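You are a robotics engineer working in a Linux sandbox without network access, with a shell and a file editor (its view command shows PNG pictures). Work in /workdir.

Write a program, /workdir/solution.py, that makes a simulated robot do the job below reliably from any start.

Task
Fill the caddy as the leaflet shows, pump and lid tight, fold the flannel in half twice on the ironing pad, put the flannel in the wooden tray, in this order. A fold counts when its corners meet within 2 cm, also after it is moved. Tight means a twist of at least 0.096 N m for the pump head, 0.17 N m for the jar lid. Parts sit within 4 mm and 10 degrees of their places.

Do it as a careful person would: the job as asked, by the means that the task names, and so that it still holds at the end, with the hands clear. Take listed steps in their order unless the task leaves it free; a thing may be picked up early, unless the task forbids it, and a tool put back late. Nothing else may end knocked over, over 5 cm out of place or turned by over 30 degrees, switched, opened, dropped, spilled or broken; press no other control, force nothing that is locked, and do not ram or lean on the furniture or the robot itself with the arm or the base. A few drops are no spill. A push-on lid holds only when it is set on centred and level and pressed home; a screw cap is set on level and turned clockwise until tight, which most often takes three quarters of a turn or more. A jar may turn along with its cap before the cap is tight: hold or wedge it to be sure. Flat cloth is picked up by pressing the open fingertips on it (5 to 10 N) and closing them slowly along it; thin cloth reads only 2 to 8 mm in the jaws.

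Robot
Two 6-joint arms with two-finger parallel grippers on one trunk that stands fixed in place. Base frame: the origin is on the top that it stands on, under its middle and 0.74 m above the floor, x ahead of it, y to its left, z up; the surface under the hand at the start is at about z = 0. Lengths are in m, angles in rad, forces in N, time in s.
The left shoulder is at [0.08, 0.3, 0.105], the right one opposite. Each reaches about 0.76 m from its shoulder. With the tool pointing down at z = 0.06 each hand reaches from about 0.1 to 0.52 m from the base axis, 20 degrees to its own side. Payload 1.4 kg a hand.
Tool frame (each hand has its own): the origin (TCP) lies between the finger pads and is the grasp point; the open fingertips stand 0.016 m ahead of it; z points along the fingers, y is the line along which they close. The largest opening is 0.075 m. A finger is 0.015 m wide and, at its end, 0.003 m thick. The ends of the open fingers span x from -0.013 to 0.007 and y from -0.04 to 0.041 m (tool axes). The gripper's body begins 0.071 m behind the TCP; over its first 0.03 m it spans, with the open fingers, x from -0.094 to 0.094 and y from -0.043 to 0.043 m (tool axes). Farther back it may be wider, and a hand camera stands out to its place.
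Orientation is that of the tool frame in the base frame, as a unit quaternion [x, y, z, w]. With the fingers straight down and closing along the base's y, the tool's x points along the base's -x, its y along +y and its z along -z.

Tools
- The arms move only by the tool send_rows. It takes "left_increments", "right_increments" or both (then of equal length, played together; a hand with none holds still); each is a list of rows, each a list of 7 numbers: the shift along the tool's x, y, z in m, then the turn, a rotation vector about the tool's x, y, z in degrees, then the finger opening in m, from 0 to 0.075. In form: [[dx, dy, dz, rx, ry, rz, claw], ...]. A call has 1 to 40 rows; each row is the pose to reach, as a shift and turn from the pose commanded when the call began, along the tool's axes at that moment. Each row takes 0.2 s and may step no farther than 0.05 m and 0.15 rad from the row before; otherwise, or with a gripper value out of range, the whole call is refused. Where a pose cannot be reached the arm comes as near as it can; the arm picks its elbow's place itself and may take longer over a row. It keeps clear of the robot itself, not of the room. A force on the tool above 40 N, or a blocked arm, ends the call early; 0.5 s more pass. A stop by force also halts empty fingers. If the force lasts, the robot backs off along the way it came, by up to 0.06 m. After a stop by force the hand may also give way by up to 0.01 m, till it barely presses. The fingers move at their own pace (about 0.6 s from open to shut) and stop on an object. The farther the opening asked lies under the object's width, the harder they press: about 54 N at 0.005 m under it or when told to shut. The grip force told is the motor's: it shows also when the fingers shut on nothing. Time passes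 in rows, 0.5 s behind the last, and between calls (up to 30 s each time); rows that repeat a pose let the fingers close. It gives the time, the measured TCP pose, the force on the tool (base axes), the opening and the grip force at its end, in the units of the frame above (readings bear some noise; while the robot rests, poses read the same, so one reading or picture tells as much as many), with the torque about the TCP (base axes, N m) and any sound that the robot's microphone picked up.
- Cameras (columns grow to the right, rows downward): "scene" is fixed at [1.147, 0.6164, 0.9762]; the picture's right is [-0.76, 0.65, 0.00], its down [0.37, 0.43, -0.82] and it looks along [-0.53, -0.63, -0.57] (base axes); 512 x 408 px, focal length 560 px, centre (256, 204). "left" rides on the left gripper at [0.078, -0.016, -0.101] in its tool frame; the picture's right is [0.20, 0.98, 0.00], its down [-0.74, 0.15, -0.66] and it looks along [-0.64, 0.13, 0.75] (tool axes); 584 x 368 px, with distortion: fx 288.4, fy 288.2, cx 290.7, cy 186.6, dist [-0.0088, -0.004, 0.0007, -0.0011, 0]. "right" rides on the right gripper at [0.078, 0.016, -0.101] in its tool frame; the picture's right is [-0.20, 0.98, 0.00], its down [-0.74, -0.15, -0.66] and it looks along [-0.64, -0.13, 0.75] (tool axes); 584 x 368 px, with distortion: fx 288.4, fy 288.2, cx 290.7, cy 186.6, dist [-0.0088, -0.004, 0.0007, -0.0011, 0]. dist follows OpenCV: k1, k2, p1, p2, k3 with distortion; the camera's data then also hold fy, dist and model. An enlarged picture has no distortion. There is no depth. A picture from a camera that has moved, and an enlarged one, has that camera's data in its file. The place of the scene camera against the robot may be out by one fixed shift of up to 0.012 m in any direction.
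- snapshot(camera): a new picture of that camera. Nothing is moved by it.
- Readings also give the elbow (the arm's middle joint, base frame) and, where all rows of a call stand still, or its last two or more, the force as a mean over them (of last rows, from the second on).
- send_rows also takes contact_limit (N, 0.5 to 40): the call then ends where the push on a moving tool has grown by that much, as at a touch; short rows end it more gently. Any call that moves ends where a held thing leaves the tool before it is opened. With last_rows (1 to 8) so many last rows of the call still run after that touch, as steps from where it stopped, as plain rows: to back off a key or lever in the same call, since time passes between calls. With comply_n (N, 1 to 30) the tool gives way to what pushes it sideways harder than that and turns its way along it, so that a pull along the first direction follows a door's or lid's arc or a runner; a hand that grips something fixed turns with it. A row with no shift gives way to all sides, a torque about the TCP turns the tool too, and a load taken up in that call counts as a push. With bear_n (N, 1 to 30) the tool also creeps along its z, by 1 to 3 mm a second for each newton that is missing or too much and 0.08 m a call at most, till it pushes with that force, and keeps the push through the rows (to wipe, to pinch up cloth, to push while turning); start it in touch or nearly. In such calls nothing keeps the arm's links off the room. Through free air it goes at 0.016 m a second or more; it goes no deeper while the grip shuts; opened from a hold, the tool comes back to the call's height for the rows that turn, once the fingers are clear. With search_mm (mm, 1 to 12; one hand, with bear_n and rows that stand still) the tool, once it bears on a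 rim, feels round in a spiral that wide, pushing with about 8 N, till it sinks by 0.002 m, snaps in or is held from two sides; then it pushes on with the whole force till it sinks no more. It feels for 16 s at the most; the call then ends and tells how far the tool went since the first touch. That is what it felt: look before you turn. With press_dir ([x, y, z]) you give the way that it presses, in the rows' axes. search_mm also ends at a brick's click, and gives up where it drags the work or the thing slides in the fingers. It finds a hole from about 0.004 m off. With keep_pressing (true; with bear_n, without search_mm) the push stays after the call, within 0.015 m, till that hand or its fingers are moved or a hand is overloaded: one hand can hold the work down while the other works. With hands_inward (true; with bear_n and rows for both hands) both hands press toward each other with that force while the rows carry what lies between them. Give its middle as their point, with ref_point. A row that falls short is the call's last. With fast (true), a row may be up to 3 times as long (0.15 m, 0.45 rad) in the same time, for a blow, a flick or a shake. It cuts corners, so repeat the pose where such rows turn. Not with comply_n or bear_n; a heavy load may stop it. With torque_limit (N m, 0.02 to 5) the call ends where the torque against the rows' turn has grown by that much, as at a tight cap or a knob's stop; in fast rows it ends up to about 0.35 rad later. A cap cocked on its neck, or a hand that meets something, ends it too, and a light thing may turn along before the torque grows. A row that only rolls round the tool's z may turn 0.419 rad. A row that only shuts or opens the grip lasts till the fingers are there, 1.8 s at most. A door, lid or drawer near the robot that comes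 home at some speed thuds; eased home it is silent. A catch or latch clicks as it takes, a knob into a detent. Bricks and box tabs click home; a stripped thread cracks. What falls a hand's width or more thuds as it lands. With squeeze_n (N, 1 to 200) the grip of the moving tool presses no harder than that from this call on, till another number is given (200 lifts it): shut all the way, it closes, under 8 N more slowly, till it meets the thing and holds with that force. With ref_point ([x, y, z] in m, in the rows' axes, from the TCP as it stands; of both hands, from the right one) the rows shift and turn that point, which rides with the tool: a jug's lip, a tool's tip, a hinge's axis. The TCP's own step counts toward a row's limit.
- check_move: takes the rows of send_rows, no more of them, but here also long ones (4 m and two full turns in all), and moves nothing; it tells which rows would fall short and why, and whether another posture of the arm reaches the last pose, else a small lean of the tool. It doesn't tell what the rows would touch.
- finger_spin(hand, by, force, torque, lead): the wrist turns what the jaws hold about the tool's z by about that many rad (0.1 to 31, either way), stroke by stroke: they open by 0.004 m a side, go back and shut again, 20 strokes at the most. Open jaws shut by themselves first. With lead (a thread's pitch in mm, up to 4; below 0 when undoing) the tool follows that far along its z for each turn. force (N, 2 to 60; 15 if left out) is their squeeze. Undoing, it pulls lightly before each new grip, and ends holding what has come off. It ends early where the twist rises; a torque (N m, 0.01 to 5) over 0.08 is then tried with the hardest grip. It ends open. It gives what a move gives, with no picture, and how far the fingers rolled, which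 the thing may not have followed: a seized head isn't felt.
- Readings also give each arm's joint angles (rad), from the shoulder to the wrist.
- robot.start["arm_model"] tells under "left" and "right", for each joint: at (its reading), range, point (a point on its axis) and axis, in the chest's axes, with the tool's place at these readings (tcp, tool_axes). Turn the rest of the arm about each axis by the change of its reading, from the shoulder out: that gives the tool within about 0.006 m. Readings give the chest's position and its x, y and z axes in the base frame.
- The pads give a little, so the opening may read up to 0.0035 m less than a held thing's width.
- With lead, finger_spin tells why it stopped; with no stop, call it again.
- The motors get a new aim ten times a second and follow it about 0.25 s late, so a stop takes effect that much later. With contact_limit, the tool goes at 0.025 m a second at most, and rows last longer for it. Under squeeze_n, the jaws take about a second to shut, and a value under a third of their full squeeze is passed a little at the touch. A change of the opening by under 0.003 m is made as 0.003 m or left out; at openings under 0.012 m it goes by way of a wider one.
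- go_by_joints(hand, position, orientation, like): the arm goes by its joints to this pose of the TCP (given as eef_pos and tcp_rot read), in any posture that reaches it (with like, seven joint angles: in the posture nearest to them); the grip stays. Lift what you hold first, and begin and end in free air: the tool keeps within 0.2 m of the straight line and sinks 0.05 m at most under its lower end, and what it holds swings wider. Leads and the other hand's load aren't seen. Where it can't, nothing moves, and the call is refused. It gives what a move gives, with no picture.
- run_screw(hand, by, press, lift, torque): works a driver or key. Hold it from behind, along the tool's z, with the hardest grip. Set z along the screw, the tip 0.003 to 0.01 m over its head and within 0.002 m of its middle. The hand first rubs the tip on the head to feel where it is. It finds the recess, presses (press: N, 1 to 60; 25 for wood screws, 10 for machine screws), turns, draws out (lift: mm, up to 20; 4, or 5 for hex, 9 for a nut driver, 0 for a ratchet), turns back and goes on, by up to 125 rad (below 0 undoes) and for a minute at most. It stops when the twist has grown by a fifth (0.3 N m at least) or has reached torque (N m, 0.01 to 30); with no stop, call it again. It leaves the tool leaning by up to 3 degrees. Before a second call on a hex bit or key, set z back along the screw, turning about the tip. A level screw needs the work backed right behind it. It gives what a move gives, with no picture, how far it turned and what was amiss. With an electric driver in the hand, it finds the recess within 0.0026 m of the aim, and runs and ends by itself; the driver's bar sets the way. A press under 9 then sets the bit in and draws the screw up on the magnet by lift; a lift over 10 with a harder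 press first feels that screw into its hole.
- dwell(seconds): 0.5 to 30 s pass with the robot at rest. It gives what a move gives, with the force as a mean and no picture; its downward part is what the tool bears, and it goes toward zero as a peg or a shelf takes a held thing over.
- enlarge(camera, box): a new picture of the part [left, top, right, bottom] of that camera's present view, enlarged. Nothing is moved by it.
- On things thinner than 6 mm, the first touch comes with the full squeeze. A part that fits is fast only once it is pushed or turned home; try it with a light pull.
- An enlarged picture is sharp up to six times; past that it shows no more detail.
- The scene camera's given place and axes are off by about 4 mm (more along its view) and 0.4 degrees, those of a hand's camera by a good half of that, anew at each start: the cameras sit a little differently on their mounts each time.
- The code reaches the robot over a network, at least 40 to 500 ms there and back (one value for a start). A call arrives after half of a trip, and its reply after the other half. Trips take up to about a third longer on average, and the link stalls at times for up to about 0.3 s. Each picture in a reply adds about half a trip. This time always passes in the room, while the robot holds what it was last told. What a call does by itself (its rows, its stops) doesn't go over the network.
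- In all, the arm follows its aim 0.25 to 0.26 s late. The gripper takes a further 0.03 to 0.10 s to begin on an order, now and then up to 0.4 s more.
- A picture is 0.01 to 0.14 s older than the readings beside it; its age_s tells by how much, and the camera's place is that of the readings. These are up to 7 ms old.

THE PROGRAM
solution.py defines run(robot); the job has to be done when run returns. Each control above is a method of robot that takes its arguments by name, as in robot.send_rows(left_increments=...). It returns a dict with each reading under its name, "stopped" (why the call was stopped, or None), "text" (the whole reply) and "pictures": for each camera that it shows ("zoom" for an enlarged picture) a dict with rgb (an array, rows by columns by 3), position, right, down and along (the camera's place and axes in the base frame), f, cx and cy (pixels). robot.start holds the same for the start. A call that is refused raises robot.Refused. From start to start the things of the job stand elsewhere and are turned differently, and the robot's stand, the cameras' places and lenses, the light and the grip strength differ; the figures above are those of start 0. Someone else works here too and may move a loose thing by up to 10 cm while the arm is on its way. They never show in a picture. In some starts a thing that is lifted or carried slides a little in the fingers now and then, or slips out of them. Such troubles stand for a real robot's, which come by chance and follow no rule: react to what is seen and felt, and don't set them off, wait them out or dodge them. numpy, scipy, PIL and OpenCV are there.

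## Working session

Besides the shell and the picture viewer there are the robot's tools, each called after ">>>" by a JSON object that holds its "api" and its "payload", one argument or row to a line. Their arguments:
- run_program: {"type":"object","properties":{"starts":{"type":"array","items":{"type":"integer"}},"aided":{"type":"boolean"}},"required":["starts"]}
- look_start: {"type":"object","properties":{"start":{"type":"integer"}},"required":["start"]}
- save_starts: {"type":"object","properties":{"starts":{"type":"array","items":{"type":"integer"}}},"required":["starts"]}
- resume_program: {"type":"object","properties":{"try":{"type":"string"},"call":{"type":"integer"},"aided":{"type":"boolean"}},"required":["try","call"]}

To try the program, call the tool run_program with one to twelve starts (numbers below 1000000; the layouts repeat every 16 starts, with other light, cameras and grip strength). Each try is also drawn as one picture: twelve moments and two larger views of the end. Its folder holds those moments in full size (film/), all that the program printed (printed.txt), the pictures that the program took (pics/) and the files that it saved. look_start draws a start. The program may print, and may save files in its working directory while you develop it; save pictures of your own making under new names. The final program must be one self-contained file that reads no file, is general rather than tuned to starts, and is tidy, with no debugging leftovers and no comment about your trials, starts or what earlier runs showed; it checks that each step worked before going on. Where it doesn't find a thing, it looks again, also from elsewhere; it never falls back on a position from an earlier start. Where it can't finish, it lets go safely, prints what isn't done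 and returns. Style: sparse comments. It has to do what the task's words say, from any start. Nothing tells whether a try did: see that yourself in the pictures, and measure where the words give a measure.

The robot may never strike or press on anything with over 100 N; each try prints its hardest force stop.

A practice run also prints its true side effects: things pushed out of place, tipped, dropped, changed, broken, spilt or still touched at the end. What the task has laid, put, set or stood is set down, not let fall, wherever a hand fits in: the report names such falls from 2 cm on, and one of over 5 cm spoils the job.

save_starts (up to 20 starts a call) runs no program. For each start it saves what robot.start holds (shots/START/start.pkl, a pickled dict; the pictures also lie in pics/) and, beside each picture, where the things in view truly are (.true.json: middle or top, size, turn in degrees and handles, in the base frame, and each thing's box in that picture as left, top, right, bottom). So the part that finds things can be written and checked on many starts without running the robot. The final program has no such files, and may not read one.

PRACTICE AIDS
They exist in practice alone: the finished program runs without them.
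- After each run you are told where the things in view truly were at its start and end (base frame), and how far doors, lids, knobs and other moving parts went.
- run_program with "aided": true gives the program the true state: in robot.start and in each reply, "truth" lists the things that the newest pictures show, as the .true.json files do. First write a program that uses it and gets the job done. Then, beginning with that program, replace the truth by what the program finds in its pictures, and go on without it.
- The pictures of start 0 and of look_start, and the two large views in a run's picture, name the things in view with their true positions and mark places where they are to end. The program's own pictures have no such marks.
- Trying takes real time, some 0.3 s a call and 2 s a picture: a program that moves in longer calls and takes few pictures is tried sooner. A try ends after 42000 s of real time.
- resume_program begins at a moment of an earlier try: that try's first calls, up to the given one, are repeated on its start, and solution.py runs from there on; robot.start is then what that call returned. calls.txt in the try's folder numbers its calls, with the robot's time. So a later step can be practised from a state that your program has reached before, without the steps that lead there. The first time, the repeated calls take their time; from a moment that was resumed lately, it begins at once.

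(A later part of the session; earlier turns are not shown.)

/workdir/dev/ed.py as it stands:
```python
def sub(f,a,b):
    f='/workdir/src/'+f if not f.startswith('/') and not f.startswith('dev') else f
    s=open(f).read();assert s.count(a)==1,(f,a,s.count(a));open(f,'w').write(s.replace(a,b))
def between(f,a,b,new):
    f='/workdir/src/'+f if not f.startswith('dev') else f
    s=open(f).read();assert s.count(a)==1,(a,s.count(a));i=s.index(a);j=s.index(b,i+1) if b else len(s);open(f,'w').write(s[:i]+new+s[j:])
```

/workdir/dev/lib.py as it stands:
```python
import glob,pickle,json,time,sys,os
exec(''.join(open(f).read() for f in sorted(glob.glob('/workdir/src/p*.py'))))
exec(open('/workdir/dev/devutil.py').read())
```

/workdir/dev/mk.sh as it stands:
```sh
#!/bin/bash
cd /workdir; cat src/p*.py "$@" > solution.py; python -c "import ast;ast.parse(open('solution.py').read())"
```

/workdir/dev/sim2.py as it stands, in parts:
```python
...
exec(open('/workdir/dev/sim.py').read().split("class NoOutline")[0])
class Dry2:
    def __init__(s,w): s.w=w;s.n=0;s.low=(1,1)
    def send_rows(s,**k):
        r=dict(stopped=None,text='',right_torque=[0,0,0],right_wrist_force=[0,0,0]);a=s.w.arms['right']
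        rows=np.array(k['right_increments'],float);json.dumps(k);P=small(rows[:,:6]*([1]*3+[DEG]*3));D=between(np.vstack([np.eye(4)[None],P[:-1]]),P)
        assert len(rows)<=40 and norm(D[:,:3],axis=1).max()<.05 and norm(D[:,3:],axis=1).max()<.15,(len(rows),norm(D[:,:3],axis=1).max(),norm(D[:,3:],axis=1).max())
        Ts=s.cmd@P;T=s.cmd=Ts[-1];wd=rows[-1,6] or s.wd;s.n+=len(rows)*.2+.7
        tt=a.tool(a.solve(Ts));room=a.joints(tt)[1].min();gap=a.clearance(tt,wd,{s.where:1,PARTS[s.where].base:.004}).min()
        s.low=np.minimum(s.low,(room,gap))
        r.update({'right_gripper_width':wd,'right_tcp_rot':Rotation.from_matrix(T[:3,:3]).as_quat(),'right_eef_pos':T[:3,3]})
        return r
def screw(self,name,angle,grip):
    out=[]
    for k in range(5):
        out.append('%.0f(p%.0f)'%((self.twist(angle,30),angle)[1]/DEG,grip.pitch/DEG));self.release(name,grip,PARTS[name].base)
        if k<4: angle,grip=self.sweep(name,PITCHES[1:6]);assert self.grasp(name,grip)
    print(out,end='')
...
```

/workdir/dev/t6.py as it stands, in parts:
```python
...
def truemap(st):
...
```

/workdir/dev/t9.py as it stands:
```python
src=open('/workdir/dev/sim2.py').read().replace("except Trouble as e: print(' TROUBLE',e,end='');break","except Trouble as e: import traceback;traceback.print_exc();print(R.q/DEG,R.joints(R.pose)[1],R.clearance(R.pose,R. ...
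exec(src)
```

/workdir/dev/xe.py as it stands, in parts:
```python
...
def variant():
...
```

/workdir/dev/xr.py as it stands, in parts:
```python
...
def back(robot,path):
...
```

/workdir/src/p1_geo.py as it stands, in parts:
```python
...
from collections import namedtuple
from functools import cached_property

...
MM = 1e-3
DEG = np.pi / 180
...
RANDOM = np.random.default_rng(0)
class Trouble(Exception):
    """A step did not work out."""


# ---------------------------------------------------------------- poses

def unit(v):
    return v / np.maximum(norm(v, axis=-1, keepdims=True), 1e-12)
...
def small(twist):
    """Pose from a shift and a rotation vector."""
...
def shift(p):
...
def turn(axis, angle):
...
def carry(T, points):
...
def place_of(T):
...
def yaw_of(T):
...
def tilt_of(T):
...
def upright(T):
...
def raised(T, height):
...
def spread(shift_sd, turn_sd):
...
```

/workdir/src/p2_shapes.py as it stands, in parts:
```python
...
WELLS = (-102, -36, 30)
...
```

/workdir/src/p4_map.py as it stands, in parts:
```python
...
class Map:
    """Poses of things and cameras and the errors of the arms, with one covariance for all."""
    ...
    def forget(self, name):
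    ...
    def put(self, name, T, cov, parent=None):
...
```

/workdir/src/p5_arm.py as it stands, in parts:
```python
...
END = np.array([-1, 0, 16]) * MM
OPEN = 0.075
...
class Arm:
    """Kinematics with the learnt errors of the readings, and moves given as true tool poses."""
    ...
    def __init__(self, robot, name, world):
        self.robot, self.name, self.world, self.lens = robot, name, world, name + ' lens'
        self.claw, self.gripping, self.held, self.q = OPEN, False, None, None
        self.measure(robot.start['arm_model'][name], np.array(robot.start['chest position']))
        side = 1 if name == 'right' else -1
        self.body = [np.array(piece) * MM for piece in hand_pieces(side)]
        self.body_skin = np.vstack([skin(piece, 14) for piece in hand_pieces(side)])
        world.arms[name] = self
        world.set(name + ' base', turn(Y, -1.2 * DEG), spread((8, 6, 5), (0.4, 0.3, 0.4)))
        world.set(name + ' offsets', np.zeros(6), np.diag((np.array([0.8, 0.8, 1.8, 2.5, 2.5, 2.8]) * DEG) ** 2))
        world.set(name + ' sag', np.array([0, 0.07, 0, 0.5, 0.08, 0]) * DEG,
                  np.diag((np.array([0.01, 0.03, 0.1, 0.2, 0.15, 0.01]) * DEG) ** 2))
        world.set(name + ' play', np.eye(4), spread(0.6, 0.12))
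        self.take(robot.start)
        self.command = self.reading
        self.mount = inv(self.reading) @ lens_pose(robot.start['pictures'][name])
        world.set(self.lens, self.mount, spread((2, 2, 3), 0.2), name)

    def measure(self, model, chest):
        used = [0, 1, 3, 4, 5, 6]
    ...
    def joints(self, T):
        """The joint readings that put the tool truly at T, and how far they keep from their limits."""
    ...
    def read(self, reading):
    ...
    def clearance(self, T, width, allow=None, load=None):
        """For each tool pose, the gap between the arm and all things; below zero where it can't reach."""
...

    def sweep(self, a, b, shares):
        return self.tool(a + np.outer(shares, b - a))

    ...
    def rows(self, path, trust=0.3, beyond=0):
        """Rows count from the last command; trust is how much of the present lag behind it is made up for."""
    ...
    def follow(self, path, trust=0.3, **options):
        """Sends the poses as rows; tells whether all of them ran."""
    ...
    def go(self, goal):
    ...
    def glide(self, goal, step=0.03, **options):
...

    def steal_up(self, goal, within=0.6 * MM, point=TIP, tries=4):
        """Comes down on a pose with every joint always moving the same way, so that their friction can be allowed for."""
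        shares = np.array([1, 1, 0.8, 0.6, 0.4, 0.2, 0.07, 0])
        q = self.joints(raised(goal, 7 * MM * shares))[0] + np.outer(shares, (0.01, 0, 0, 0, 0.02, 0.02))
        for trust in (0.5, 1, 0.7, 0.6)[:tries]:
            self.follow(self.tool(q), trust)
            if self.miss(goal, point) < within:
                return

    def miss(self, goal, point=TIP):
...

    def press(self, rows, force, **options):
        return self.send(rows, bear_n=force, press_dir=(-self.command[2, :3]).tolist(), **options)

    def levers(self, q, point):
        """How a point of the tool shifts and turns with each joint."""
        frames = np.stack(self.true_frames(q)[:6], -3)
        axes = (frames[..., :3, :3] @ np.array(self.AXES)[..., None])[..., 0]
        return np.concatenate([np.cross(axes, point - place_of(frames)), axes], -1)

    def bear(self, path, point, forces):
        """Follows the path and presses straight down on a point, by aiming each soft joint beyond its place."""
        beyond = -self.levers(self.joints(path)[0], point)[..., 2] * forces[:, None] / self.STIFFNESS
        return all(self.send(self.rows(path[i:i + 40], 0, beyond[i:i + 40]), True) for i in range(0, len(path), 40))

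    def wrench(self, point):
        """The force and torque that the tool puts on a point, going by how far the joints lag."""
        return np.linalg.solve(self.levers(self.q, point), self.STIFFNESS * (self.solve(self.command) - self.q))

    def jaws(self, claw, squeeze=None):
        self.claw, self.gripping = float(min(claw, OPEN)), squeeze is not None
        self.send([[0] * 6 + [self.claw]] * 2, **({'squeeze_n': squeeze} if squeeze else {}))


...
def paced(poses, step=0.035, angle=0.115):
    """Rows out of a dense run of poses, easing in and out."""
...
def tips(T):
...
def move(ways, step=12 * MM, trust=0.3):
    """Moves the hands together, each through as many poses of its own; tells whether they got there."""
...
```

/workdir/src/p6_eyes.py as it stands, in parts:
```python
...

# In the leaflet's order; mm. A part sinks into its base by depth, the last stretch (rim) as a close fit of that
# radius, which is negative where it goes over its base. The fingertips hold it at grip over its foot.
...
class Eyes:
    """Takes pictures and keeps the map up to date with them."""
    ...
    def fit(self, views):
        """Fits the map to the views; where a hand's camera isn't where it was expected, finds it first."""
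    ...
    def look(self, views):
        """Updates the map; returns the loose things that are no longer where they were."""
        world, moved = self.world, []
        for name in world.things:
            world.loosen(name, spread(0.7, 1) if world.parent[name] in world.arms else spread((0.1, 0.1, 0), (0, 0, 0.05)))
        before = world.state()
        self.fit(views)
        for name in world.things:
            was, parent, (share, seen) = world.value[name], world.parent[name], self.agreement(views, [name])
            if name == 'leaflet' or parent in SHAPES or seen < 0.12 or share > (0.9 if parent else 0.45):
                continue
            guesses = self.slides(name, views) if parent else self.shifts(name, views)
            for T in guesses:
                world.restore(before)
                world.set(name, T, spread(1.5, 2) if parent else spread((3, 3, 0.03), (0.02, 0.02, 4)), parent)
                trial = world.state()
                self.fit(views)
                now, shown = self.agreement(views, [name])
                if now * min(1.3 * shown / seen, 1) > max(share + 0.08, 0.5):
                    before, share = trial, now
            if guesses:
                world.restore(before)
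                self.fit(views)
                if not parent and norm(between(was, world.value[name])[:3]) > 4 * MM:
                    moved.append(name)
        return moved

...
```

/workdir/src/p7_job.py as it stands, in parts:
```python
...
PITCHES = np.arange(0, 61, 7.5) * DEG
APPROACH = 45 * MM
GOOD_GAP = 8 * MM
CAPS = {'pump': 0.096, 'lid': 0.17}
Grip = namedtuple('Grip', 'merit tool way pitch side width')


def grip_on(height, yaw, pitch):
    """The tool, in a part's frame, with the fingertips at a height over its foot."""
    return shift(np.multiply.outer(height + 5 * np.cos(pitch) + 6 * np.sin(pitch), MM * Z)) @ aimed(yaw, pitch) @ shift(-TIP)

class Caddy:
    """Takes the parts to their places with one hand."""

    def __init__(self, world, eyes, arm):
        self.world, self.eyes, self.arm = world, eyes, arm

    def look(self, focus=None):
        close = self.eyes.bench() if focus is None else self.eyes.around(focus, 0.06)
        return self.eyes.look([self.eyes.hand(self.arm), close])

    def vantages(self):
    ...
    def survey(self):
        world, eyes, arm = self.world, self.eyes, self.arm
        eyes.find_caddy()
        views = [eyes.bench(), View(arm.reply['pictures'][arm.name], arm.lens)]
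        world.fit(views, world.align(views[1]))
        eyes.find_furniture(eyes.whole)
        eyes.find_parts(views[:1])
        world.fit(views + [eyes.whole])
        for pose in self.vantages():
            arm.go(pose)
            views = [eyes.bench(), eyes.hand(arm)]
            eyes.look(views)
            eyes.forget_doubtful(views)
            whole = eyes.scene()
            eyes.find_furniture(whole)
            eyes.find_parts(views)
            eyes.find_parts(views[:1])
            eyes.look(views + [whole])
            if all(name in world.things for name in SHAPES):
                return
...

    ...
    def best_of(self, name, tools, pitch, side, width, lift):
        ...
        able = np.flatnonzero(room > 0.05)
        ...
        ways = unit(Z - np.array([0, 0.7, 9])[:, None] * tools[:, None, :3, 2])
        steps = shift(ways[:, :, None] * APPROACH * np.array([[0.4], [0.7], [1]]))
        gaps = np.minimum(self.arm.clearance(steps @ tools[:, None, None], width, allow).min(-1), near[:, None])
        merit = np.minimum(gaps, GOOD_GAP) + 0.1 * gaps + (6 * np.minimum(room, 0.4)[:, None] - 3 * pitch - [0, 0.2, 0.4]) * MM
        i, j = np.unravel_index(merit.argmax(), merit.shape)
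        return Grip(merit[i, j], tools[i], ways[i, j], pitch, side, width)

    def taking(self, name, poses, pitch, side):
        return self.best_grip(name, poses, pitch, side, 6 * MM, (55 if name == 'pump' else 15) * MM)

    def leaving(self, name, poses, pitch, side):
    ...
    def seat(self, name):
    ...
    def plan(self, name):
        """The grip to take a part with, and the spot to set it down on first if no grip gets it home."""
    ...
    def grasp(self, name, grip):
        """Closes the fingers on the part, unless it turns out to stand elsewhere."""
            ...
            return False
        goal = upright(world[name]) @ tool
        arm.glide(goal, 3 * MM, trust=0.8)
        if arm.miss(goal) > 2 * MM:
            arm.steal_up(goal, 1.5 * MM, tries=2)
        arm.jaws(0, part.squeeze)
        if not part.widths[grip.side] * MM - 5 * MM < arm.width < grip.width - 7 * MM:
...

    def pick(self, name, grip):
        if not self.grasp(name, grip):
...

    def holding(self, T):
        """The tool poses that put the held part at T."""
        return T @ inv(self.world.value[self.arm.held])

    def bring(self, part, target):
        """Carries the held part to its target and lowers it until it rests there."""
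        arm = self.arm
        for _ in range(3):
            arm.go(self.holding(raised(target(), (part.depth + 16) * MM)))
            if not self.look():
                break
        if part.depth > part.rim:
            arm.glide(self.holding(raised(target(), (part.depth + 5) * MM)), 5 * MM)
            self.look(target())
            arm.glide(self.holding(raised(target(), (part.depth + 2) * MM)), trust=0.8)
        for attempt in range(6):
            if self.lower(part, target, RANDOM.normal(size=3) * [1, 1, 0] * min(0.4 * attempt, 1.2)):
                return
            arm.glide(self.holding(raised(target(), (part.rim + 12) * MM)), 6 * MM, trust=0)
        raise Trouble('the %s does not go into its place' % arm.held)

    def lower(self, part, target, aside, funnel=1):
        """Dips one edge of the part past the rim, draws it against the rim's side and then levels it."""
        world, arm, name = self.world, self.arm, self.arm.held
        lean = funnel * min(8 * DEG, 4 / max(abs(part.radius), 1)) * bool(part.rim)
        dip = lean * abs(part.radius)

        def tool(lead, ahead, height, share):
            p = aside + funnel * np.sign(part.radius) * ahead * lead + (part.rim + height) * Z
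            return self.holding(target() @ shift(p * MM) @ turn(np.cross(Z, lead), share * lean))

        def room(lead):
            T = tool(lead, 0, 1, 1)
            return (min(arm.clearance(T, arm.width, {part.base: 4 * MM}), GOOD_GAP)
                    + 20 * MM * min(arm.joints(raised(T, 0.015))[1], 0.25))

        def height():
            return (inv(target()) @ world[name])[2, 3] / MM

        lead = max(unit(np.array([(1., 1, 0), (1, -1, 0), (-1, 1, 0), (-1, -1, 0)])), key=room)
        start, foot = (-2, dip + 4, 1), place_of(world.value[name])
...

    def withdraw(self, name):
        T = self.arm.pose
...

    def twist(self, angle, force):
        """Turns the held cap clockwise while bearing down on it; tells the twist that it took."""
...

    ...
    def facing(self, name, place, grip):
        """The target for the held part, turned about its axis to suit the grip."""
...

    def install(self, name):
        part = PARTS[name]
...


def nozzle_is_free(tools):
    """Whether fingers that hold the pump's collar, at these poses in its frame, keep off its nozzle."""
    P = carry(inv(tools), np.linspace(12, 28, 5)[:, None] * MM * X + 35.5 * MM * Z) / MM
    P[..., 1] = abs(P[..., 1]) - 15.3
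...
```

```bash
cd /workdir; cat > /tmp/e.py <<'E'
exec(open('/workdir/dev/ed.py').read())
sub('p6_eyes.py',"if not parent and norm(between(was, world.value[name])[:3]) > 4 * MM:","if not parent and norm(between(was, world.value[name]) * np.repeat((1, 0.02), 3)) > 4 * MM:")
between('p6_eyes.py',"# In the leaflet's order","LOOSE =",'''# In the leaflet's order; mm and N. A part sinks into its base by depth, the last stretch (rim) as a close fit.
# The fingertips hold it at grip over its foot. A cap's seat is where its thread begins.
Part = namedtuple('Part', 'base seat depth rim grip widths squeeze')
PARTS = {
    'bottle': Part('caddy', (0, WELLS[0], 6), 12, 12, 40, [50], 40),
    'pump': Part('bottle', (0, 0, 92), 53, 6, 4, [30.6], 200),
    'jar': Part('caddy', (0, WELLS[1], 6), 12, 12, 16, [50], 40),
    'lid': Part('jar', (0, 0, 37.5), 4.5, 4.5, 3.5, [52], 200),
    'holder': Part('caddy', (0, WELLS[2], 6), 12, 12, 15.5, [50], 35),
    'dish': Part('caddy', (0, 101.7, 6), 7, 7, 8.5, [55], 35),
    'rest': Part('dish', (0, 0, 10.5), 5.5, 5.5, 7.5, [45], 25),
    'tealight': Part('holder', (0, 0, 26), 7, 7, 8, [38], 12),
    'soap': Part('rest', (0, 0, 16), 0, 0, 4, [42, 65], 15),
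    'shade': Part('holder', (0, 0, 27), 14, 6, 26, [51], 20)}
''')
between('p5_arm.py','    def press(self','    def levers','')
between('p5_arm.py','    def wrench(self','    def jaws','')
sub('p5_arm.py','''        return all(self.send(self.rows(path[i:i + 40], 0, beyond''','''        beyond /= np.maximum(abs(beyond).max(1, keepdims=True) / 0.34, 1)
        return all(self.send(self.rows(path[i:i + 40], 0, beyond''')
sub('p5_arm.py','''    def steal_up(''','''    def creep(self, goal, way=Z):
        """Comes down on a pose in ever shorter moves, so as not to pass it."""
        for trust in (0.5, 0.9, 0.9, 0.9):
            left = (self.tip - tips(goal)) @ way
            if left > 0.8 * MM:
                self.glide(shift(max(0.45 * left - 2 * MM, 0) * way) @ goal, 3 * MM, trust=trust)

    def steal_up(''')
sub('p5_arm.py','''            self.command = self.reading

    def send(''','''            self.command = self.reading
        if self.held and (self.width < 0.02 or 'left the tool' in (reply['stopped'] or '')):
            raise Trouble('the %s slipped out of the hand' % self.held)

    def send(''')
f='p7_job.py'
sub(f,"CAPS = {'pump': 0.096, 'lid': 0.17}\n","")
sub(f,"""pitch side width')
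""","""pitch side width')
# A cap sinks on its thread over that angle; the push keeps its vessel from turning along before the twist is reached.
Cap = namedtuple('Cap', 'angle sink push twist')
CAPS = {'pump': Cap(720 * DEG, 7 * MM, 22, 0.096), 'lid': Cap(540 * DEG, 5.5 * MM, 36, 0.17)}
""")
sub(f,'''        for pose in self.vantages():
            arm.go(pose)
''','''        self.find_missing()

    def find_missing(self):
        world, eyes, arm = self.world, self.eyes, self.arm
        for pose in self.vantages():
            arm.go(pose)
''')
between(f,"        goal = upright(world[name]) @ tool\n","        arm.jaws(0, part.squeeze)","        arm.creep(upright(world[name]) @ tool, grip.way)\n")
between(f,"    def pick(self","    def withdraw(",'''    def holding(self, T):
        """The tool poses that put the held part at T."""
        return T @ inv(self.world.value[self.arm.held])

    def bring(self, part, target):
        """Carries the held part to its target and lowers it until it rests there."""
        arm = self.arm
        for _ in range(3):
            arm.go(self.holding(raised(target(), (part.depth + 16) * MM)))
            if not self.look():
                break
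        if part.depth > part.rim:
            arm.glide(self.holding(raised(target(), (part.depth + 5) * MM)), 5 * MM)
            self.look(target())
            arm.glide(self.holding(raised(target(), (part.depth + 2) * MM)), trust=0.8)
        for attempt in range(5):
            if self.lower(part, target, RANDOM.normal(size=3) * [1, 1, 0] * min(0.5 * attempt, 1.2)):
                return
            arm.glide(self.holding(raised(target(), (part.rim + 12) * MM)), 6 * MM, trust=0)
        raise Trouble('the %s does not go into its place' % arm.held)

    def lower(self, part, target, aside):
        """Lowers the held part; where it stays on the rim, stirs it there until it drops in."""
        world, arm, name = self.world, self.arm, self.arm.held
        foot = place_of(world.value[name])

        def tool(height, off=aside):
            return self.holding(target() @ shift((off + np.multiply.outer(height, Z)) * MM))

        def height():
            return (inv(target()) @ world[name])[2, 3] / MM

        arm.glide(tool(part.rim + 9), 8 * MM)
        for attempt in range(3):
            self.look(target())
            if attempt and arm.miss(tool(part.rim + 3), foot) < (1 if part.rim else 1.5) * MM:
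                break
            arm.steal_up(tool(part.rim + 3), 0.7 * MM, foot, 3)
        inside, point = part.rim - min(0.55 * part.rim, 4), place_of(target()) + part.rim * MM * Z
        arm.follow(tool(np.linspace(part.rim + 3, max(part.rim - 6, -1.5), 4)[1:]), 0.9)
        for radius in (4, 6, 8, 10) if part.rim else ():
            if height() < inside:
                break
            circle = radius * turn(Z, np.arange(1, 9) * np.pi / 4)[:, :3, 0]
            arm.bear(tool(part.rim, np.vstack([circle, circle[-1] / 2])), point, np.full(9, 1.5))
        if part.rim and height() > inside:
            return False
        arm.bear(tool(np.array([max(height(), 0) / 2, 0, 0, 0, 0]), 0 * Z), point, np.array([0.5, 1.5, 3, 3, 1]) * (1 if part.rim else 0.3))
        self.look(target())
        return height() < 2.5 and tilt_of(world[name]) < 5 * DEG

    def release(self, grip, T, base):
        """Lets go of the part, which now stands at T, and draws the hand back."""
        name, self.arm.held = self.arm.held, None
        self.arm.jaws(grip.width)
        self.world.put(name, T, spread((1, 1, 0.5), (0.5, 0.5, 2)) if base else spread((2, 2, 0.03), (0.02, 0.02, 3)), base)
        self.withdraw(name)
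        self.look(T)

''')
between(f,"    def twist(self","    def sweep(",'''    def twist(self, angle, push):
        """Turns the held cap clockwise while bearing down on it; tells the twist that it took, or None if stopped."""
        world, arm = self.world, self.arm
        cap = world[arm.held]
        axis = shift(place_of(self.seat(arm.held)) * [1, 1, 0] + cap[2, 3] * Z) @ turn(Z, yaw_of(cap))
        ramp = np.linspace(0, 1, 4 + int(push / 4))[1:]
        path = paced(self.holding(axis @ turn(Z, np.linspace(0, -angle, 200))), angle=0.085)
        start = self.holding(cap @ small(np.outer(ramp, between(cap, axis))))
        point = place_of(axis) + (PARTS[arm.held].grip + 8) * MM * Z
        if not arm.bear(np.vstack([start, path]), point, push * np.r_[ramp, np.ones(len(path))]):
            return None
        twist = arm.reply[arm.name + '_torque'][2]
        arm.bear(path[[-1] * len(ramp)], point, push * (1 - ramp))
        return twist

    def screw(self, name, angle, grip):
        """Turns the held cap stroke by stroke till it is tight; the pump's nozzle ends pointing to the front."""
        world, cap = self.world, CAPS[name]
        turned, best, push = 0, 0, cap.push
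        for _ in range(24):
            if self.arm.held:
                left = max(1.1 * cap.angle + 60 * DEG - turned, 40 * DEG * (best < cap.twist + 0.04))
                if name == 'pump':
                    left += (yaw_of(inv(world['caddy']) @ world[name]) - left + 4 * DEG) % (2 * np.pi) - 4 * DEG
                angle = min(angle, max(left, 30 * DEG * (name != 'pump')))
                twist = self.twist(angle, push if turned + angle > 0.9 * cap.angle else 8)
                if twist is None:
                    push *= 0.9
                else:
                    turned += angle
                    best = max(best, twist * (turned > cap.angle))
                T = raised(self.seat(name), -cap.sink * min(turned / cap.angle, 1))
                self.release(grip, shift(place_of(T)) @ turn(Z, yaw_of(world[name])), PARTS[name].base)
                if twist is not None and angle >= left and best > cap.twist + 0.04:
                    return
            angle, grip = self.sweep(name, PITCHES[1:7])
            if grip is None:
                self.look(world[name])
            else:
                self.grasp(name, grip)
        raise Trouble('the %s does not get tight' % name)

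''')
between(f,"    def install(self","\n\ndef nozzle_is_free",'''    def set_down(self, name, take, spot):
        """Puts the held part on a free spot of the table, or the pump back into its block."""
        leave = self.leaving(name, spot, take.pitch, take.side)
        target = self.facing(name, lambda: spot, leave)
        self.bring(PARTS[name]._replace(depth=50 * (name == 'pump'), rim=0), target)
        self.release(leave, target(), 'block' if name == 'pump' else None)

    def put_in(self, name, take):
        part = PARTS[name]
        angle, leave = self.sweep(name, [take.pitch], True) if name in CAPS else (0, None)
        leave = leave or self.leaving(name, self.seat(name), take.pitch, take.side)
        target = self.facing(name, lambda: self.seat(name), leave)
        self.bring(part, target)
        if name in CAPS:
            self.screw(name, angle, leave)
        else:
            self.release(leave, target(), part.base)

    def find_lost(self, name):
        self.arm.held = None
        self.world.forget(name)
        move({self.arm: [raised(self.arm.pose, 0.05)]})
        self.arm.jaws(OPEN)
        self.find_missing()

    def install(self, name):
        """Takes a part to its place, by way of a free spot where the grip has to be changed."""
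        world, arm, trouble = self.world, self.arm, Trouble('the %s is not in its place' % name)
        for _ in range(8):
            try:
                take, spot = self.plan(name)
                if not self.grasp(name, take):
                    continue
                origin = raised(upright(world[name]), (54 * MM if name == 'pump' else 0) - world[name][2, 3])
                arm.glide(raised(arm.pose, (58 if name == 'pump' else 20) * MM), 15 * MM)
                if spot is None:
                    return self.put_in(name, take)
                self.set_down(name, take, spot)
            except Trouble as error:
                trouble = error
                if world.parent[name] == PARTS[name].base:
                    break
                if not arm.held:
                    self.look()
                elif arm.width < 0.02 or 'slipped' in str(error):
                    self.find_lost(name)
                else:
                    self.set_down(name, take, origin)
        raise trouble
''')
E
python /tmp/e.py; grep -n "radius" src/p7_job.py src/p6_eyes.py; cat dev/sim.py | head -30
python - <<'E'
s=open('/workdir/dev/sim2.py').read()
i=s.index('def screw(');j=s.index('_grasp=')
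s=s[:i]+'''_twist=Caddy.twist
def twist(self,a,push):
    _twist(self,a,0);print('%.0f%s'%(a/DEG,'!'*(push>8)),end=',');return 1
Caddy.twist=twist
_bear=Arm.bear
Arm.bear=lambda s,path,point,f:_bear(s,path,point,0*f)
_sd=Caddy.set_down
def sd(self,n,*a): print(' (spot)',end='');_sd(self,n,*a)
Caddy.set_down=sd
_ti=Trouble.__init__
def ti(s,m): print(' <%s>'%m,end='');_ti(s,m)
Trouble.__init__=ti
'''+s[j:]
open('/workdir/dev/sim2.py','w').write(s)
E
sed -i 's/Trouble(.the %s is not in its place. % name)$/None/; s/^        raise trouble$/        raise trouble or Trouble('"'"'the %s could not be taken'"'"' % name)/' src/p7_job.py; tail -36 src/p7_job.py | head -8; dev/mk.sh
(timeout 570 python dev/sim2.py 0,2,4 > /tmp/o1 2>&1 &  timeout 570 python dev/sim2.py 7,12,15 > /tmp/o2 2>&1; wait); cat /tmp/o1 /tmp/o2
```

```text
src/p7_job.py:202:        for radius in (4, 6, 8, 10) if part.rim else ():
src/p7_job.py:205:            circle = radius * turn(Z, np.arange(1, 9) * np.pi / 4)[:, :3, 0]
"kinematic dry run: perfect arms, no pictures"
exec(open('/workdir/dev/t6.py').read().split("if __name__")[0])
def why(a,tt,wd):
    g=a.clearance(tt,wd,dict(pad=1,flannel=1,tray=.004));T=tt[g.argmin()];q=a.joints(T)[0];fr=a.true_frames(q);o=[b for b in a.world.arms.values() if b is not a][0]
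    parts={'hand':carry(T,a.body_skin)};parts.update({'link%d'%i:carry(fr[j],p) for i,(j,p) in enumerate(LINK_SKINS)})
    r=[(convex(pc)(P).min(),n,'piece%d'%k) for n,P in parts.items() for k,pc in enumerate(o.pieces())]+[(np.hypot(P[:,0],P[:,1]).min()-.025,n,'post') for n,P in parts.items()]
    b=min(r);return '%.0f %s %s'%(b[0]*1000,*b[1:]),(a.joints(tt)[0][a.joints(tt)[1].argmin()]/DEG).round()
class Dry:
    def __init__(s,w): s.w=w;s.n=0
    def send_rows(s,**k):
        r=dict(stopped=None,text='')
        for n,a in s.w.arms.items():
            T=a.command;wd=a.width
            if n+'_increments' in k:
                rows=np.array(k[n+'_increments'],float);json.dumps(k);P=small(rows[:,:6]*([1]*3+[DEG]*3));D=between(np.vstack([np.eye(4)[None],P[:-1]]),P)
                assert len(rows)<=40 and norm(D[:,:3],axis=1).max()<.05 and norm(D[:,3:],axis=1).max()<.15,(norm(D[:,:3],axis=1).max(),norm(D[:,3:],axis=1).max())
                Ts=a.command@P;T=Ts[-1];wd=max(rows[-1,6],.008);s.n+=len(rows)*.2+.7
                q=a.solve(Ts);tt=a.tool(q);room=a.joints(tt)[1].min();gap=a.clearance(tt,wd,dict(pad=1,flannel=1,tray=.004)).min()
                if room<.05 or gap<.004: print('   ',n,s.where,'room %.2f gap %.0f'%(room,gap*1000),place_of(T),why(a,tt,wd))
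            r.update({n+'_gripper_width':wd,n+'_tcp_rot':Rotation.from_matrix(T[:3,:3]).as_quat(),n+'_eef_pos':T[:3,3]})
        return r
class NoOutline:
    def corner(s,g,*a): return at_height(g,0)
for st in eval(sys.argv[1]+','):
    w,E,R,L=truemap(st);rb=Dry(w);R.robot=L.robot=rb;t0=time.time()
    f=[t for t in json.load(open(f'shots/{st}/pics/000_scene.true.json'))['things'] if t['name']=='flannel'][0];c=np.array(f['own_corners']);d=c[0]-c[3]+c[1]-c[2]
    w.set('flannel',shift(c.mean(0)*[1,1,0])@turn(Z,np.arctan2(d[1],d[0]))@shift(-CORNERS.mean(0)*MM),ON_TABLE)
    if 'tray' not in w.things: w.set('tray',shift([.3,.1,0]),ON_TABLE)
    for n,p in PARTS.items(): w.set(n,seat_of(n),ON_TABLE,p.base)
    F=Flannel(w,E,R,L);F.look=lambda a:None;F.outline=lambda *a:NoOutline();m=place_of(w['flannel'])
        self.arm.jaws(OPEN)
        self.find_missing()

    def install(self, name):
        """Takes a part to its place, by way of a free spot where the grip has to be changed."""
        world, arm, trouble = self.world, self.arm, None
        for _ in range(8):
            try:
0  bottle 0.20/22125,65,135,25,135,65,135!,25!,135!,65!,135!,25!,18!, pump 0.08/4 jar 0.27/8110,110,110,110,110!,104!, lid 0.18/3 holder 0.14/7 (spot) dish 0.25/4 rest 0.38/5 tealight 0.23/5 soap 0.38/4 shade 0.30/13  sim 643 s, cpu 12
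2  bottle 0.21/22125,60,150,150,55,150!,150!,60!,150!,30!, pump 0.03/4 jar 0.27/8130,135,135,135!,119!, lid 0.09/3 holder 0.25/7 (spot) dish -0.01/-44 rest 0.35/5 tealight 0.17/5 soap 0.30/4 shade 0.24/13  sim 595 s, cpu 11
4  bottle 0.21/22130,75,150,150,55,150!,150!,60!,150!,30!, pump 0.03/4 jar 0.27/8130,135,135,135!,119!, lid 0.09/3 holder 0.27/7 (spot) dish 0.08/2 rest 0.38/5 tealight 0.23/5 soap 0.29/4 shade 0.32/13  sim 594 s, cpu 12
7  bottle 0.20/22130,75,150,150,55,150!,150!,60!,150!,30!, pump 0.03/4 jar 0.27/870,135,135,135,135!,44!, lid 0.09/3 holder 0.29/7 (spot) dish 0.02/-30 rest 0.46/5 tealight 0.18/5 soap 0.17/4 shade 0.26/13  sim 610 s, cpu 12
12  bottle 0.26/22105,65,135,25,135,65,135!,25!,135!,65!,135!,25!,18!, pump 0.03/4 jar 0.39/5130,135,135,135!,119!, lid 0.14/3 holder 0.22/7 (spot) dish 0.17/5 rest 0.37/5 tealight 0.36/5 soap 0.36/4 shade 0.28/13  sim 634 s, cpu 12
15  bottle 0.21/9105,60,130,25,130,70,130!,30!,130!,70!,130!,30!,20!, pump 0.13/4 jar 0.50/5115,115,115,115,115!,79!, lid 0.07/3 holder 0.24/7 (spot) dish 0.14/5 rest 0.37/5 tealight 0.29/5 soap 0.30/4 shade 0.29/13  sim 640 s, cpu 10
```

```bash
cd /workdir; python - <<'E'
s=open('/workdir/dev/sim2.py').read()
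s=s.replace("        s.low=np.minimum","""        if V and (room<.04 or gap<.002): import traceback;k=a.joints(tt)[1].argmin();print('\\n   ',[f.name for f in traceback.extract_stack()[1:-1] if f.name not in('<genexpr>','send','follow','sd','<lambda>')],'room %.2f gap %.0f'%(room,gap*1000),k,len(tt),(a.joints(tt)[0][k]/DEG).round(),(tips(tt[k])*1000).round(),'pitch %.0f'%(180-tilt_of(tt[k])/DEG),end='')
        s.low=np.minimum""").replace("class Dry2","V=len(sys.argv)>2\nclass Dry2")
open('/workdir/dev/sim2.py','w').write(s)
E
python dev/sim2.py 2,7 v | cut -c1-220; python - <<'E'
exec(open('/workdir/dev/t6.py').read().split("if __name__")[0])
w,E,R,L=truemap(2);print(R.limits/DEG)
E
```

```text
2  bottle 0.21/22125,60,
    ['install', 'put_in', 'screw', 'grasp', 'grasp', 'go'] room 0.03 gap 22 29 30 [-79.  37.  36. 100. -43. -82.] [ 234. -717.  151.] pitch 45150,
    ['install', 'put_in', 'screw', 'grasp', 'grasp', 'go'] room 0.03 gap 22 29 30 [-79.  37.  36. 100. -43. -82.] [ 234. -717.  151.] pitch 45150,55,
    ['install', 'put_in', 'screw', 'grasp', 'grasp', 'go'] room 0.03 gap 22 29 30 [-79.  37.  36. 100. -43. -82.] [ 234. -717.  151.] pitch 45150!,
    ['install', 'put_in', 'screw', 'grasp', 'grasp', 'go'] room 0.03 gap 22 29 30 [-79.  37.  36. 100. -43. -82.] [ 234. -717.  151.] pitch 45150!,60!,
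    ['install', 'put_in', 'screw', 'grasp', 'grasp', 'go'] room 0.03 gap 22 29 30 [-79.  37.  36. 100. -43. -82.] [ 234. -717.  151.] pitch 45150!,
    ['install', 'put_in', 'screw', 'grasp', 'grasp', 'go'] room 0.03 gap 22 29 30 [-79.  37.  36. 100. -43. -82.] [ 234. -717.  151.] pitch 4530!, pump 0.03/4 jar 0.27/8130,135,135,135!,119!, lid 0.09/3 holder 0.25/7
    ['install', 'glide'] room -0.01 gap -44 3 4 [-34.  69.   6.  81.  30.  48.] [ 504. -681.   32.] pitch 37 (spot) dish -0.01/-44 rest 0.35/5 tealight 0.17/5 soap 0.30/4 shade 0.24/13  sim 595 s, cpu 11
7  bottle 0.20/22130,75,
    ['install', 'put_in', 'screw', 'grasp', 'grasp', 'go'] room 0.03 gap 22 29 30 [-79.  37.  36. 100. -43. -82.] [ 234. -717.  151.] pitch 45150,
    ['install', 'put_in', 'screw', 'grasp', 'grasp', 'go'] room 0.03 gap 22 29 30 [-79.  37.  36. 100. -43. -82.] [ 234. -717.  151.] pitch 45150,55,
    ['install', 'put_in', 'screw', 'grasp', 'grasp', 'go'] room 0.03 gap 22 29 30 [-79.  37.  36. 100. -43. -82.] [ 234. -717.  151.] pitch 45150!,
    ['install', 'put_in', 'screw', 'grasp', 'grasp', 'go'] room 0.03 gap 22 29 30 [-79.  37.  36. 100. -43. -82.] [ 234. -717.  151.] pitch 45150!,60!,
    ['install', 'put_in', 'screw', 'grasp', 'grasp', 'go'] room 0.03 gap 22 29 30 [-79.  37.  36. 100. -43. -82.] [ 234. -717.  151.] pitch 45150!,
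    ['install', 'put_in', 'screw', 'grasp', 'grasp', 'go'] room 0.03 gap 22 29 30 [-79.  37.  36. 100. -43. -82.] [ 234. -717.  151.] pitch 4530!, pump 0.03/4 jar 0.27/870,135,135,135,135!,44!, lid 0.09/3 holder 0.29/7
    ['install', 'glide'] room 0.02 gap -30 3 4 [-37.  69.   8.  72.  36.  44.] [ 496. -730.   33.] pitch 45 (spot) dish 0.02/-30 rest 0.46/5 tealight 0.18/5 soap 0.17/4 shade 0.26/13  sim 611 s, cpu 10
[[-147.994   173.0061]
 [ -88.0213  117.9788]
 [   6.8755  161.2578]
 [ -74.237   101.763 ]
 [ -88.0014   87.9986]
 [-117.9935  118.0067]]
```

```bash
cd /workdir; cat > /tmp/e.py <<'E'
exec(open('/workdir/dev/ed.py').read())
f='p7_job.py'
sub(f,"6 * MM, (55 if name == 'pump' else 15) * MM)","6 * MM, lift_of(name))")
sub(f,'''class Caddy:
''','''def lift_of(name):
    return (57 if name == 'pump' else 15) * MM


class Caddy:
''')
sub(f,'''        steps = shift(ways[:, :, None] * APPROACH * np.array([[0.4], [0.7], [1]]))
        gaps = np.minimum(self.arm.clearance(steps @ tools[:, None, None], width, allow).min(-1), near[:, None])
        merit = np.minimum(gaps, GOOD_GAP) + 0.1 * gaps + (6 * np.minimum(room, 0.4)[:, None] - 3 * pitch - [0, 0.2, 0.4]) * MM
''','''        steps = shift(ways[:, :, None] * APPROACH * np.array([[0.4], [0.7], [1]])) @ tools[:, None, None]
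        gaps = np.minimum(self.arm.clearance(steps, width, allow).min(-1), near[:, None])
        room = np.minimum(room, 0.4)[:, None] + 4 * np.minimum(self.arm.joints(steps)[1].min(-1) - 0.08, 0)
        merit = np.minimum(gaps, GOOD_GAP) + 0.1 * gaps + (6 * room - 3 * pitch - [0, 0.2, 0.4]) * MM
''')
sub(f,'''        self.withdraw(name)
        self.look(T)

    def withdraw''','''        self.withdraw(name)

    def withdraw''')
between(f,"            angle, grip = self.sweep(name, PITCHES[1:7])","    def sweep(",'''            angle, grip = self.sweep(name, PITCHES[1:7])
            with suppress(Trouble):
                if grip and self.grasp(name, grip):
                    continue
            self.look(world[name])
        raise Trouble('the %s does not get tight' % name)

''')
between(f,"    def put_in(self","\n\ndef nozzle_is_free",'''    def put_in(self, name, take):
        """Puts the held part in its place; tells whether it is seen to sit there."""
        part = PARTS[name]
        angle, leave = self.sweep(name, [take.pitch], True) if name in CAPS else (0, None)
        leave = leave or self.leaving(name, self.seat(name), take.pitch, take.side)
        target = self.facing(name, lambda: self.seat(name), leave)
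        self.bring(part, target)
        if name in CAPS:
            self.screw(name, angle, leave)
        else:
            self.release(leave, target(), part.base)
        self.look(target())
        off = inv(target()) @ self.world[name]
        return name in CAPS or norm(place_of(off)) < 3.3 * MM and tilt_of(off) < 7 * DEG

    def find_lost(self, name):
        self.arm.held = None
        self.world.forget(name)
        move({self.arm: [raised(self.arm.pose, 0.05)]})
        self.arm.jaws(OPEN)
        self.find_missing()

    def install(self, name):
        """Takes a part to its place, by way of a free spot where the grip has to be changed."""
        world, arm, trouble = self.world, self.arm, Trouble('the %s does not stay in its place' % name)
        for _ in range(8):
            try:
                take, spot = self.plan(name)
                if not self.grasp(name, take):
                    continue
                if name == 'pump' or world[name][2, 3] < 3 * MM:
                    origin = shift(place_of(world[name]) * [1, 1, name == 'pump']) @ turn(Z, yaw_of(world[name]))
                arm.glide(raised(arm.pose, lift_of(name)), 15 * MM)
                if spot is not None:
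                    self.set_down(name, take, spot)
                    self.look(spot)
                elif self.put_in(name, take):
                    return
            except Trouble as error:
                trouble = error
                if world.parent[name] == PARTS[name].base:
                    break
                if isinstance(error, Slip):
                    self.find_lost(name)
                elif arm.held:
                    self.set_down(name, take, origin)
                self.look()
        raise trouble
''')
sub('p5_arm.py',"raise Trouble('the %s slipped","raise Slip('the %s slipped")
sub('p1_geo.py','''    """A step did not work out."""
''','''    """A step did not work out."""


class Slip(Trouble):
    """What the hand held has left it."""
''')
sub('p1_geo.py',"from functools","from contextlib import suppress\nfrom functools")
E
python /tmp/e.py; head -24 src/p1_geo.py
cat > dev/xg.py <<'E'

def TT(): return {NAMES.get(n,'pump' if n=='pump head' else n):t for n,t in STATE['truth'].items()}
def dyaw(a,b): return TT()[a]['yaw']-TT()[b]['yaw'] if a in TT() else 0
def caddy_at(): return I(STATE['truth']['bamboo caddy']['centre'][:2])+'%.0f'%STATE['truth']['bamboo caddy']['yaw'] if STATE['truth'] else ''
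_lower=Caddy.lower
def lower(self,part,target,aside):
    name=self.arm.held;STATE['stirs']=0
    if STATE.get('off') and part.rim and not aside.any(): a=RANDOM.uniform(0,6.28);aside=STATE['off']*np.array([np.cos(a),np.sin(a),0])
    t=STATE['t'];ok=_lower(self,part,target,aside);T=inv(target())@self.world[name]
    log('@ LOW',name[:4],'o%.0f'%norm(aside),'s%d'%STATE['stirs'],'ok' if ok else 'FAIL',I(T[:3,3]),'t%.0f'%(tilt_of(T)/DEG),'%.0fs'%(STATE['t']-t),caddy_at());return ok
Caddy.lower=lower
_bear=Arm.bear
def bear(self,path,point,forces):
    STATE['stirs']=STATE.get('stirs',0)+(len(forces)==9 and forces[0]==forces[-1]);r=_bear(self,path,point,forces)
    if self.held: log('   bear z %.1f'%(self.world[self.held][2,3]*1000),I(place_of(self.world[self.held])[:2]-point[:2]),'t%.1f'%(tilt_of(self.world[self.held])/DEG))
    return r
Arm.bear=bear
_twist=Caddy.twist
def twist(self,a,push):
    name=self.arm.held;d=dyaw(name,PARTS[name].base);r=_twist(self,a,push)
    log('@ TW',name,'%.0f N%.0f'%(a/DEG,push),r,'before %.0f'%(d%360),caddy_at());return r
Caddy.twist=twist
_ti=Trouble.__init__
def ti(s,m): log('@ !!',m);_ti(s,m)
Trouble.__init__=ti
def report():
    T=TT()
    if not T: return
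    c=T['caddy'];C=shift(np.array(c['centre'])*[1,1,0])@turn(Z,np.radians(c['yaw']-90));out=[]
    for n,p in PARTS.items():
        root=n
        while PARTS[root].base!='caddy': root=PARTS[root].base
        if n in T: out.append('%s%s'%(n[:3],I(np.r_[(carry(inv(C),np.array([T[n]['centre']]))[0]-np.array(PARTS[root].seat)*MM)[:2],T[n]['foot_top_z'][1]])))
    log('@ END',*out,'nozzle %.0f'%(T['pump']['yaw']-c['yaw']),caddy_at())
def experiment(robot):
    world=Map();eyes=Eyes(robot,world);R,L=Arm(robot,'right',world),Arm(robot,'left',world);V=variant()
    C=Caddy(world,eyes,R);C.survey();log('@ V',V)
    STATE['off']=2*(V%2)
    try:
        for n in PARTS: C.install(n)
    finally: C.look();report()
    log('@ DONE')
E
dev/mk.sh; (timeout 570 python dev/sim2.py 1,2,3,5,6,7,8 > /tmp/o1 2>&1 &  timeout 570 python dev/sim2.py 9,10,11,12,13,14 > /tmp/o2 2>&1; wait); cat /tmp/o1 /tmp/o2 | sed -E 's/[0-9]+!?,//g'
```

```text
"""Fill the guest caddy, fold the flannel twice and lay it in the wooden tray.

Edge models of the things are fitted to the scene and hand pictures in one filter, which also
learns how far the arms' readings are off. Every move is planned against that map.
"""
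from collections import namedtuple
from contextlib import suppress
from functools import cached_property

import cv2
import numpy as np
from numpy.linalg import inv, norm
from scipy.sparse.csgraph import dijkstra
from scipy.spatial import ConvexHull
from scipy.spatial.transform import Rotation

MM = 1e-3
DEG = np.pi / 180
X, Y, Z = np.eye(3)
RANDOM = np.random.default_rng(0)


class Trouble(Exception):
    """A step did not work out."""
1  <the bottle does not stay in its place> bottle 0.21/21 <the pump does not stay in its place> pump 0.03/4 <the jar does not stay in its place> jar 0.35/5 <the lid does not stay in its place> lid 0.13/3 <the holder does not stay in its place> holder 0.12/7 <the dish does not stay in its place> (spot) dish 0.22/5 <the rest does not stay in its place> rest 0.42/5 <the tealight does not stay in its place> tealight 0.26/5 <the soap does not stay in its place> soap 0.31/4 <the shade does not stay in its place> shade 0.29/13  sim 630 s, cpu 11
2  <the bottle does not stay in its place> bottle 0.21/22 <the pump does not stay in its place> pump 0.03/4 <the jar does not stay in its place> jar 0.27/8 <the lid does not stay in its place> lid 0.09/3 <the holder does not stay in its place> holder 0.25/7 <the dish does not stay in its place> (spot) dish 0.07/5 <the rest does not stay in its place> rest 0.35/5 <the tealight does not stay in its place> tealight 0.17/5 <the soap does not stay in its place> soap 0.30/4 <the shade does not stay in its place> shade 0.24/13  sim 594 s, cpu 10
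3  <the bottle does not stay in its place> bottle 0.21/22 <the pump does not stay in its place> pump 0.03/4 <the jar does not stay in its place> jar 0.27/8 <the lid does not stay in its place> lid 0.09/3 <the holder does not stay in its place> holder 0.25/7 <the dish does not stay in its place> (spot) dish 0.21/5 <the rest does not stay in its place> rest 0.37/5 <the tealight does not stay in its place> tealight 0.19/5 <the soap does not stay in its place> soap 0.12/4 <the shade does not stay in its place> shade 0.25/13  sim 588 s, cpu 10
5  <the bottle does not stay in its place> bottle 0.19/22 <the pump does not stay in its place> pump 0.03/4 <the jar does not stay in its place> jar 0.27/8 <the lid does not stay in its place> lid 0.09/3 <the holder does not stay in its place> holder 0.22/7 <the dish does not stay in its place> dish 0.22/5 <the rest does not stay in its place> rest 0.38/5 <the tealight does not stay in its place> tealight 0.17/5 <the soap does not stay in its place> soap 0.30/4 <the shade does not stay in its place> shade 0.31/13  sim 587 s, cpu 9
6  <the bottle does not stay in its place> bottle 0.19/22 <the pump does not stay in its place> pump 0.08/4 <the jar does not stay in its place> jar 0.27/8 <the lid does not stay in its place> lid 0.18/3 <the holder does not stay in its place> holder 0.26/7 <the dish does not stay in its place> (spot) dish 0.12/4 <the rest does not stay in its place> rest 0.42/5 <the tealight does not stay in its place> tealight 0.37/5 <the soap does not stay in its place> soap 0.31/4 <the shade does not stay in its place> shade 0.27/13  sim 661 s, cpu 11
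7  <the bottle does not stay in its place> bottle 0.20/22 <the pump does not stay in its place> pump 0.03/4 <the jar does not stay in its place> jar 0.27/8 <the lid does not stay in its place> lid 0.09/3 <the holder does not stay in its place> holder 0.29/7 <the dish does not stay in its place> (spot) dish 0.08/5 <the rest does not stay in its place> rest 0.46/5 <the tealight does not stay in its place> tealight 0.18/5 <the soap does not stay in its place> soap 0.17/4 <the shade does not stay in its place> shade 0.26/13  sim 610 s, cpu 11
8  <the bottle does not stay in its place> bottle 0.20/21 <the pump does not stay in its place> pump 0.03/4 <the jar does not stay in its place> jar 0.27/8 <the lid does not stay in its place> lid 0.09/3 <the holder does not stay in its place> holder 0.25/7 <the dish does not stay in its place> dish 0.19/5 <the rest does not stay in its place> rest 0.33/5 <the tealight does not stay in its place> tealight 0.28/5 <the soap does not stay in its place> soap 0.31/4 <the shade does not stay in its place> shade 0.28/13  sim 569 s, cpu 9
9  <the bottle does not stay in its place> bottle 0.22/22 <the pump does not stay in its place> pump 0.03/4 <the jar does not stay in its place> jar 0.41/5 <the lid does not stay in its place> lid 0.13/3 <the holder does not stay in its place> holder 0.22/7 <the dish does not stay in its place> dish 0.13/3 <the rest does not stay in its place> rest 0.37/5 <the tealight does not stay in its place> tealight 0.20/5 <the soap does not stay in its place> soap 0.28/4 <the shade does not stay in its place> shade 0.29/13  sim 608 s, cpu 9
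10  <the bottle does not stay in its place> bottle 0.21/22 <the pump does not stay in its place> pump 0.03/4 <the jar does not stay in its place> jar 0.43/5 <the lid does not stay in its place> lid 0.14/3 <the holder does not stay in its place> holder 0.19/7 <the dish does not stay in its place> (spot) dish 0.13/5 <the rest does not stay in its place> rest 0.37/5 <the tealight does not stay in its place> tealight 0.29/5 <the soap does not stay in its place> soap 0.22/4 <the shade does not stay in its place> shade 0.29/13  sim 626 s, cpu 11
11  <the bottle does not stay in its place> bottle 0.20/22 <the pump does not stay in its place> pump 0.08/4 <the jar does not stay in its place> jar 0.27/8 <the lid does not stay in its place> lid 0.18/3 <the holder does not stay in its place> holder 0.25/7 <the dish does not stay in its place> (spot) dish 0.10/5 <the rest does not stay in its place> rest 0.35/5 <the tealight does not stay in its place> tealight 0.17/5 <the soap does not stay in its place> soap 0.22/4 <the shade does not stay in its place> shade 0.25/13  sim 647 s, cpu 11
12  <the bottle does not stay in its place> bottle 0.26/22 <the pump does not stay in its place> pump 0.03/4 <the jar does not stay in its place> jar 0.39/5 <the lid does not stay in its place> lid 0.14/3 <the holder does not stay in its place> holder 0.22/7 <the dish does not stay in its place> (spot) dish 0.13/5 <the rest does not stay in its place> rest 0.37/5 <the tealight does not stay in its place> tealight 0.37/5 <the soap does not stay in its place> soap 0.37/4 <the shade does not stay in its place> shade 0.28/13  sim 629 s, cpu 11
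13  <the bottle does not stay in its place> bottle 0.19/22 <the pump does not stay in its place> pump 0.08/4 <the jar does not stay in its place> jar 0.27/8 <the lid does not stay in its place> lid 0.18/3 <the holder does not stay in its place> holder 0.24/7 <the dish does not stay in its place> (spot) dish 0.19/5 <the rest does not stay in its place> rest 0.46/5 <the tealight does not stay in its place> tealight 0.29/5 <the soap does not stay in its place> soap 0.41/4 <the shade does not stay in its place> shade 0.29/13  sim 632 s, cpu 11
14  <the bottle does not stay in its place> bottle 0.08/20 <the pump does not stay in its place> pump 0.03/4 <the jar does not stay in its place> jar 0.27/8 <the lid does not stay in its place> lid 0.09/3 <the holder does not stay in its place> holder 0.22/7 <the dish does not stay in its place> (spot) dish 0.25/3 <the rest does not stay in its place> rest 0.37/5 <the tealight does not stay in its place> tealight 0.18/5 <the soap does not stay in its place> soap 0.26/4 <the shade does not stay in its place> shade 0.17/13  sim 604 s, cpu 12
```

```bash
cd /workdir; cat > /tmp/e.py <<'E'
exec(open('/workdir/dev/ed.py').read())
f='p7_job.py'
sub(f,"world, arm, trouble = self.world, self.arm, Trouble('the %s does not stay in its place' % name)","world, arm, reason = self.world, self.arm, 'the %s does not stay in its place' % name")
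sub(f,"                trouble = error\n","                reason = str(error)\n")
sub(f,"        raise trouble\n","        raise Trouble(reason)\n")
E
python /tmp/e.py; dev/mk.sh dev/devutil.py dev/shim.py dev/xe.py dev/xg.py
```

```text
(no output)
```

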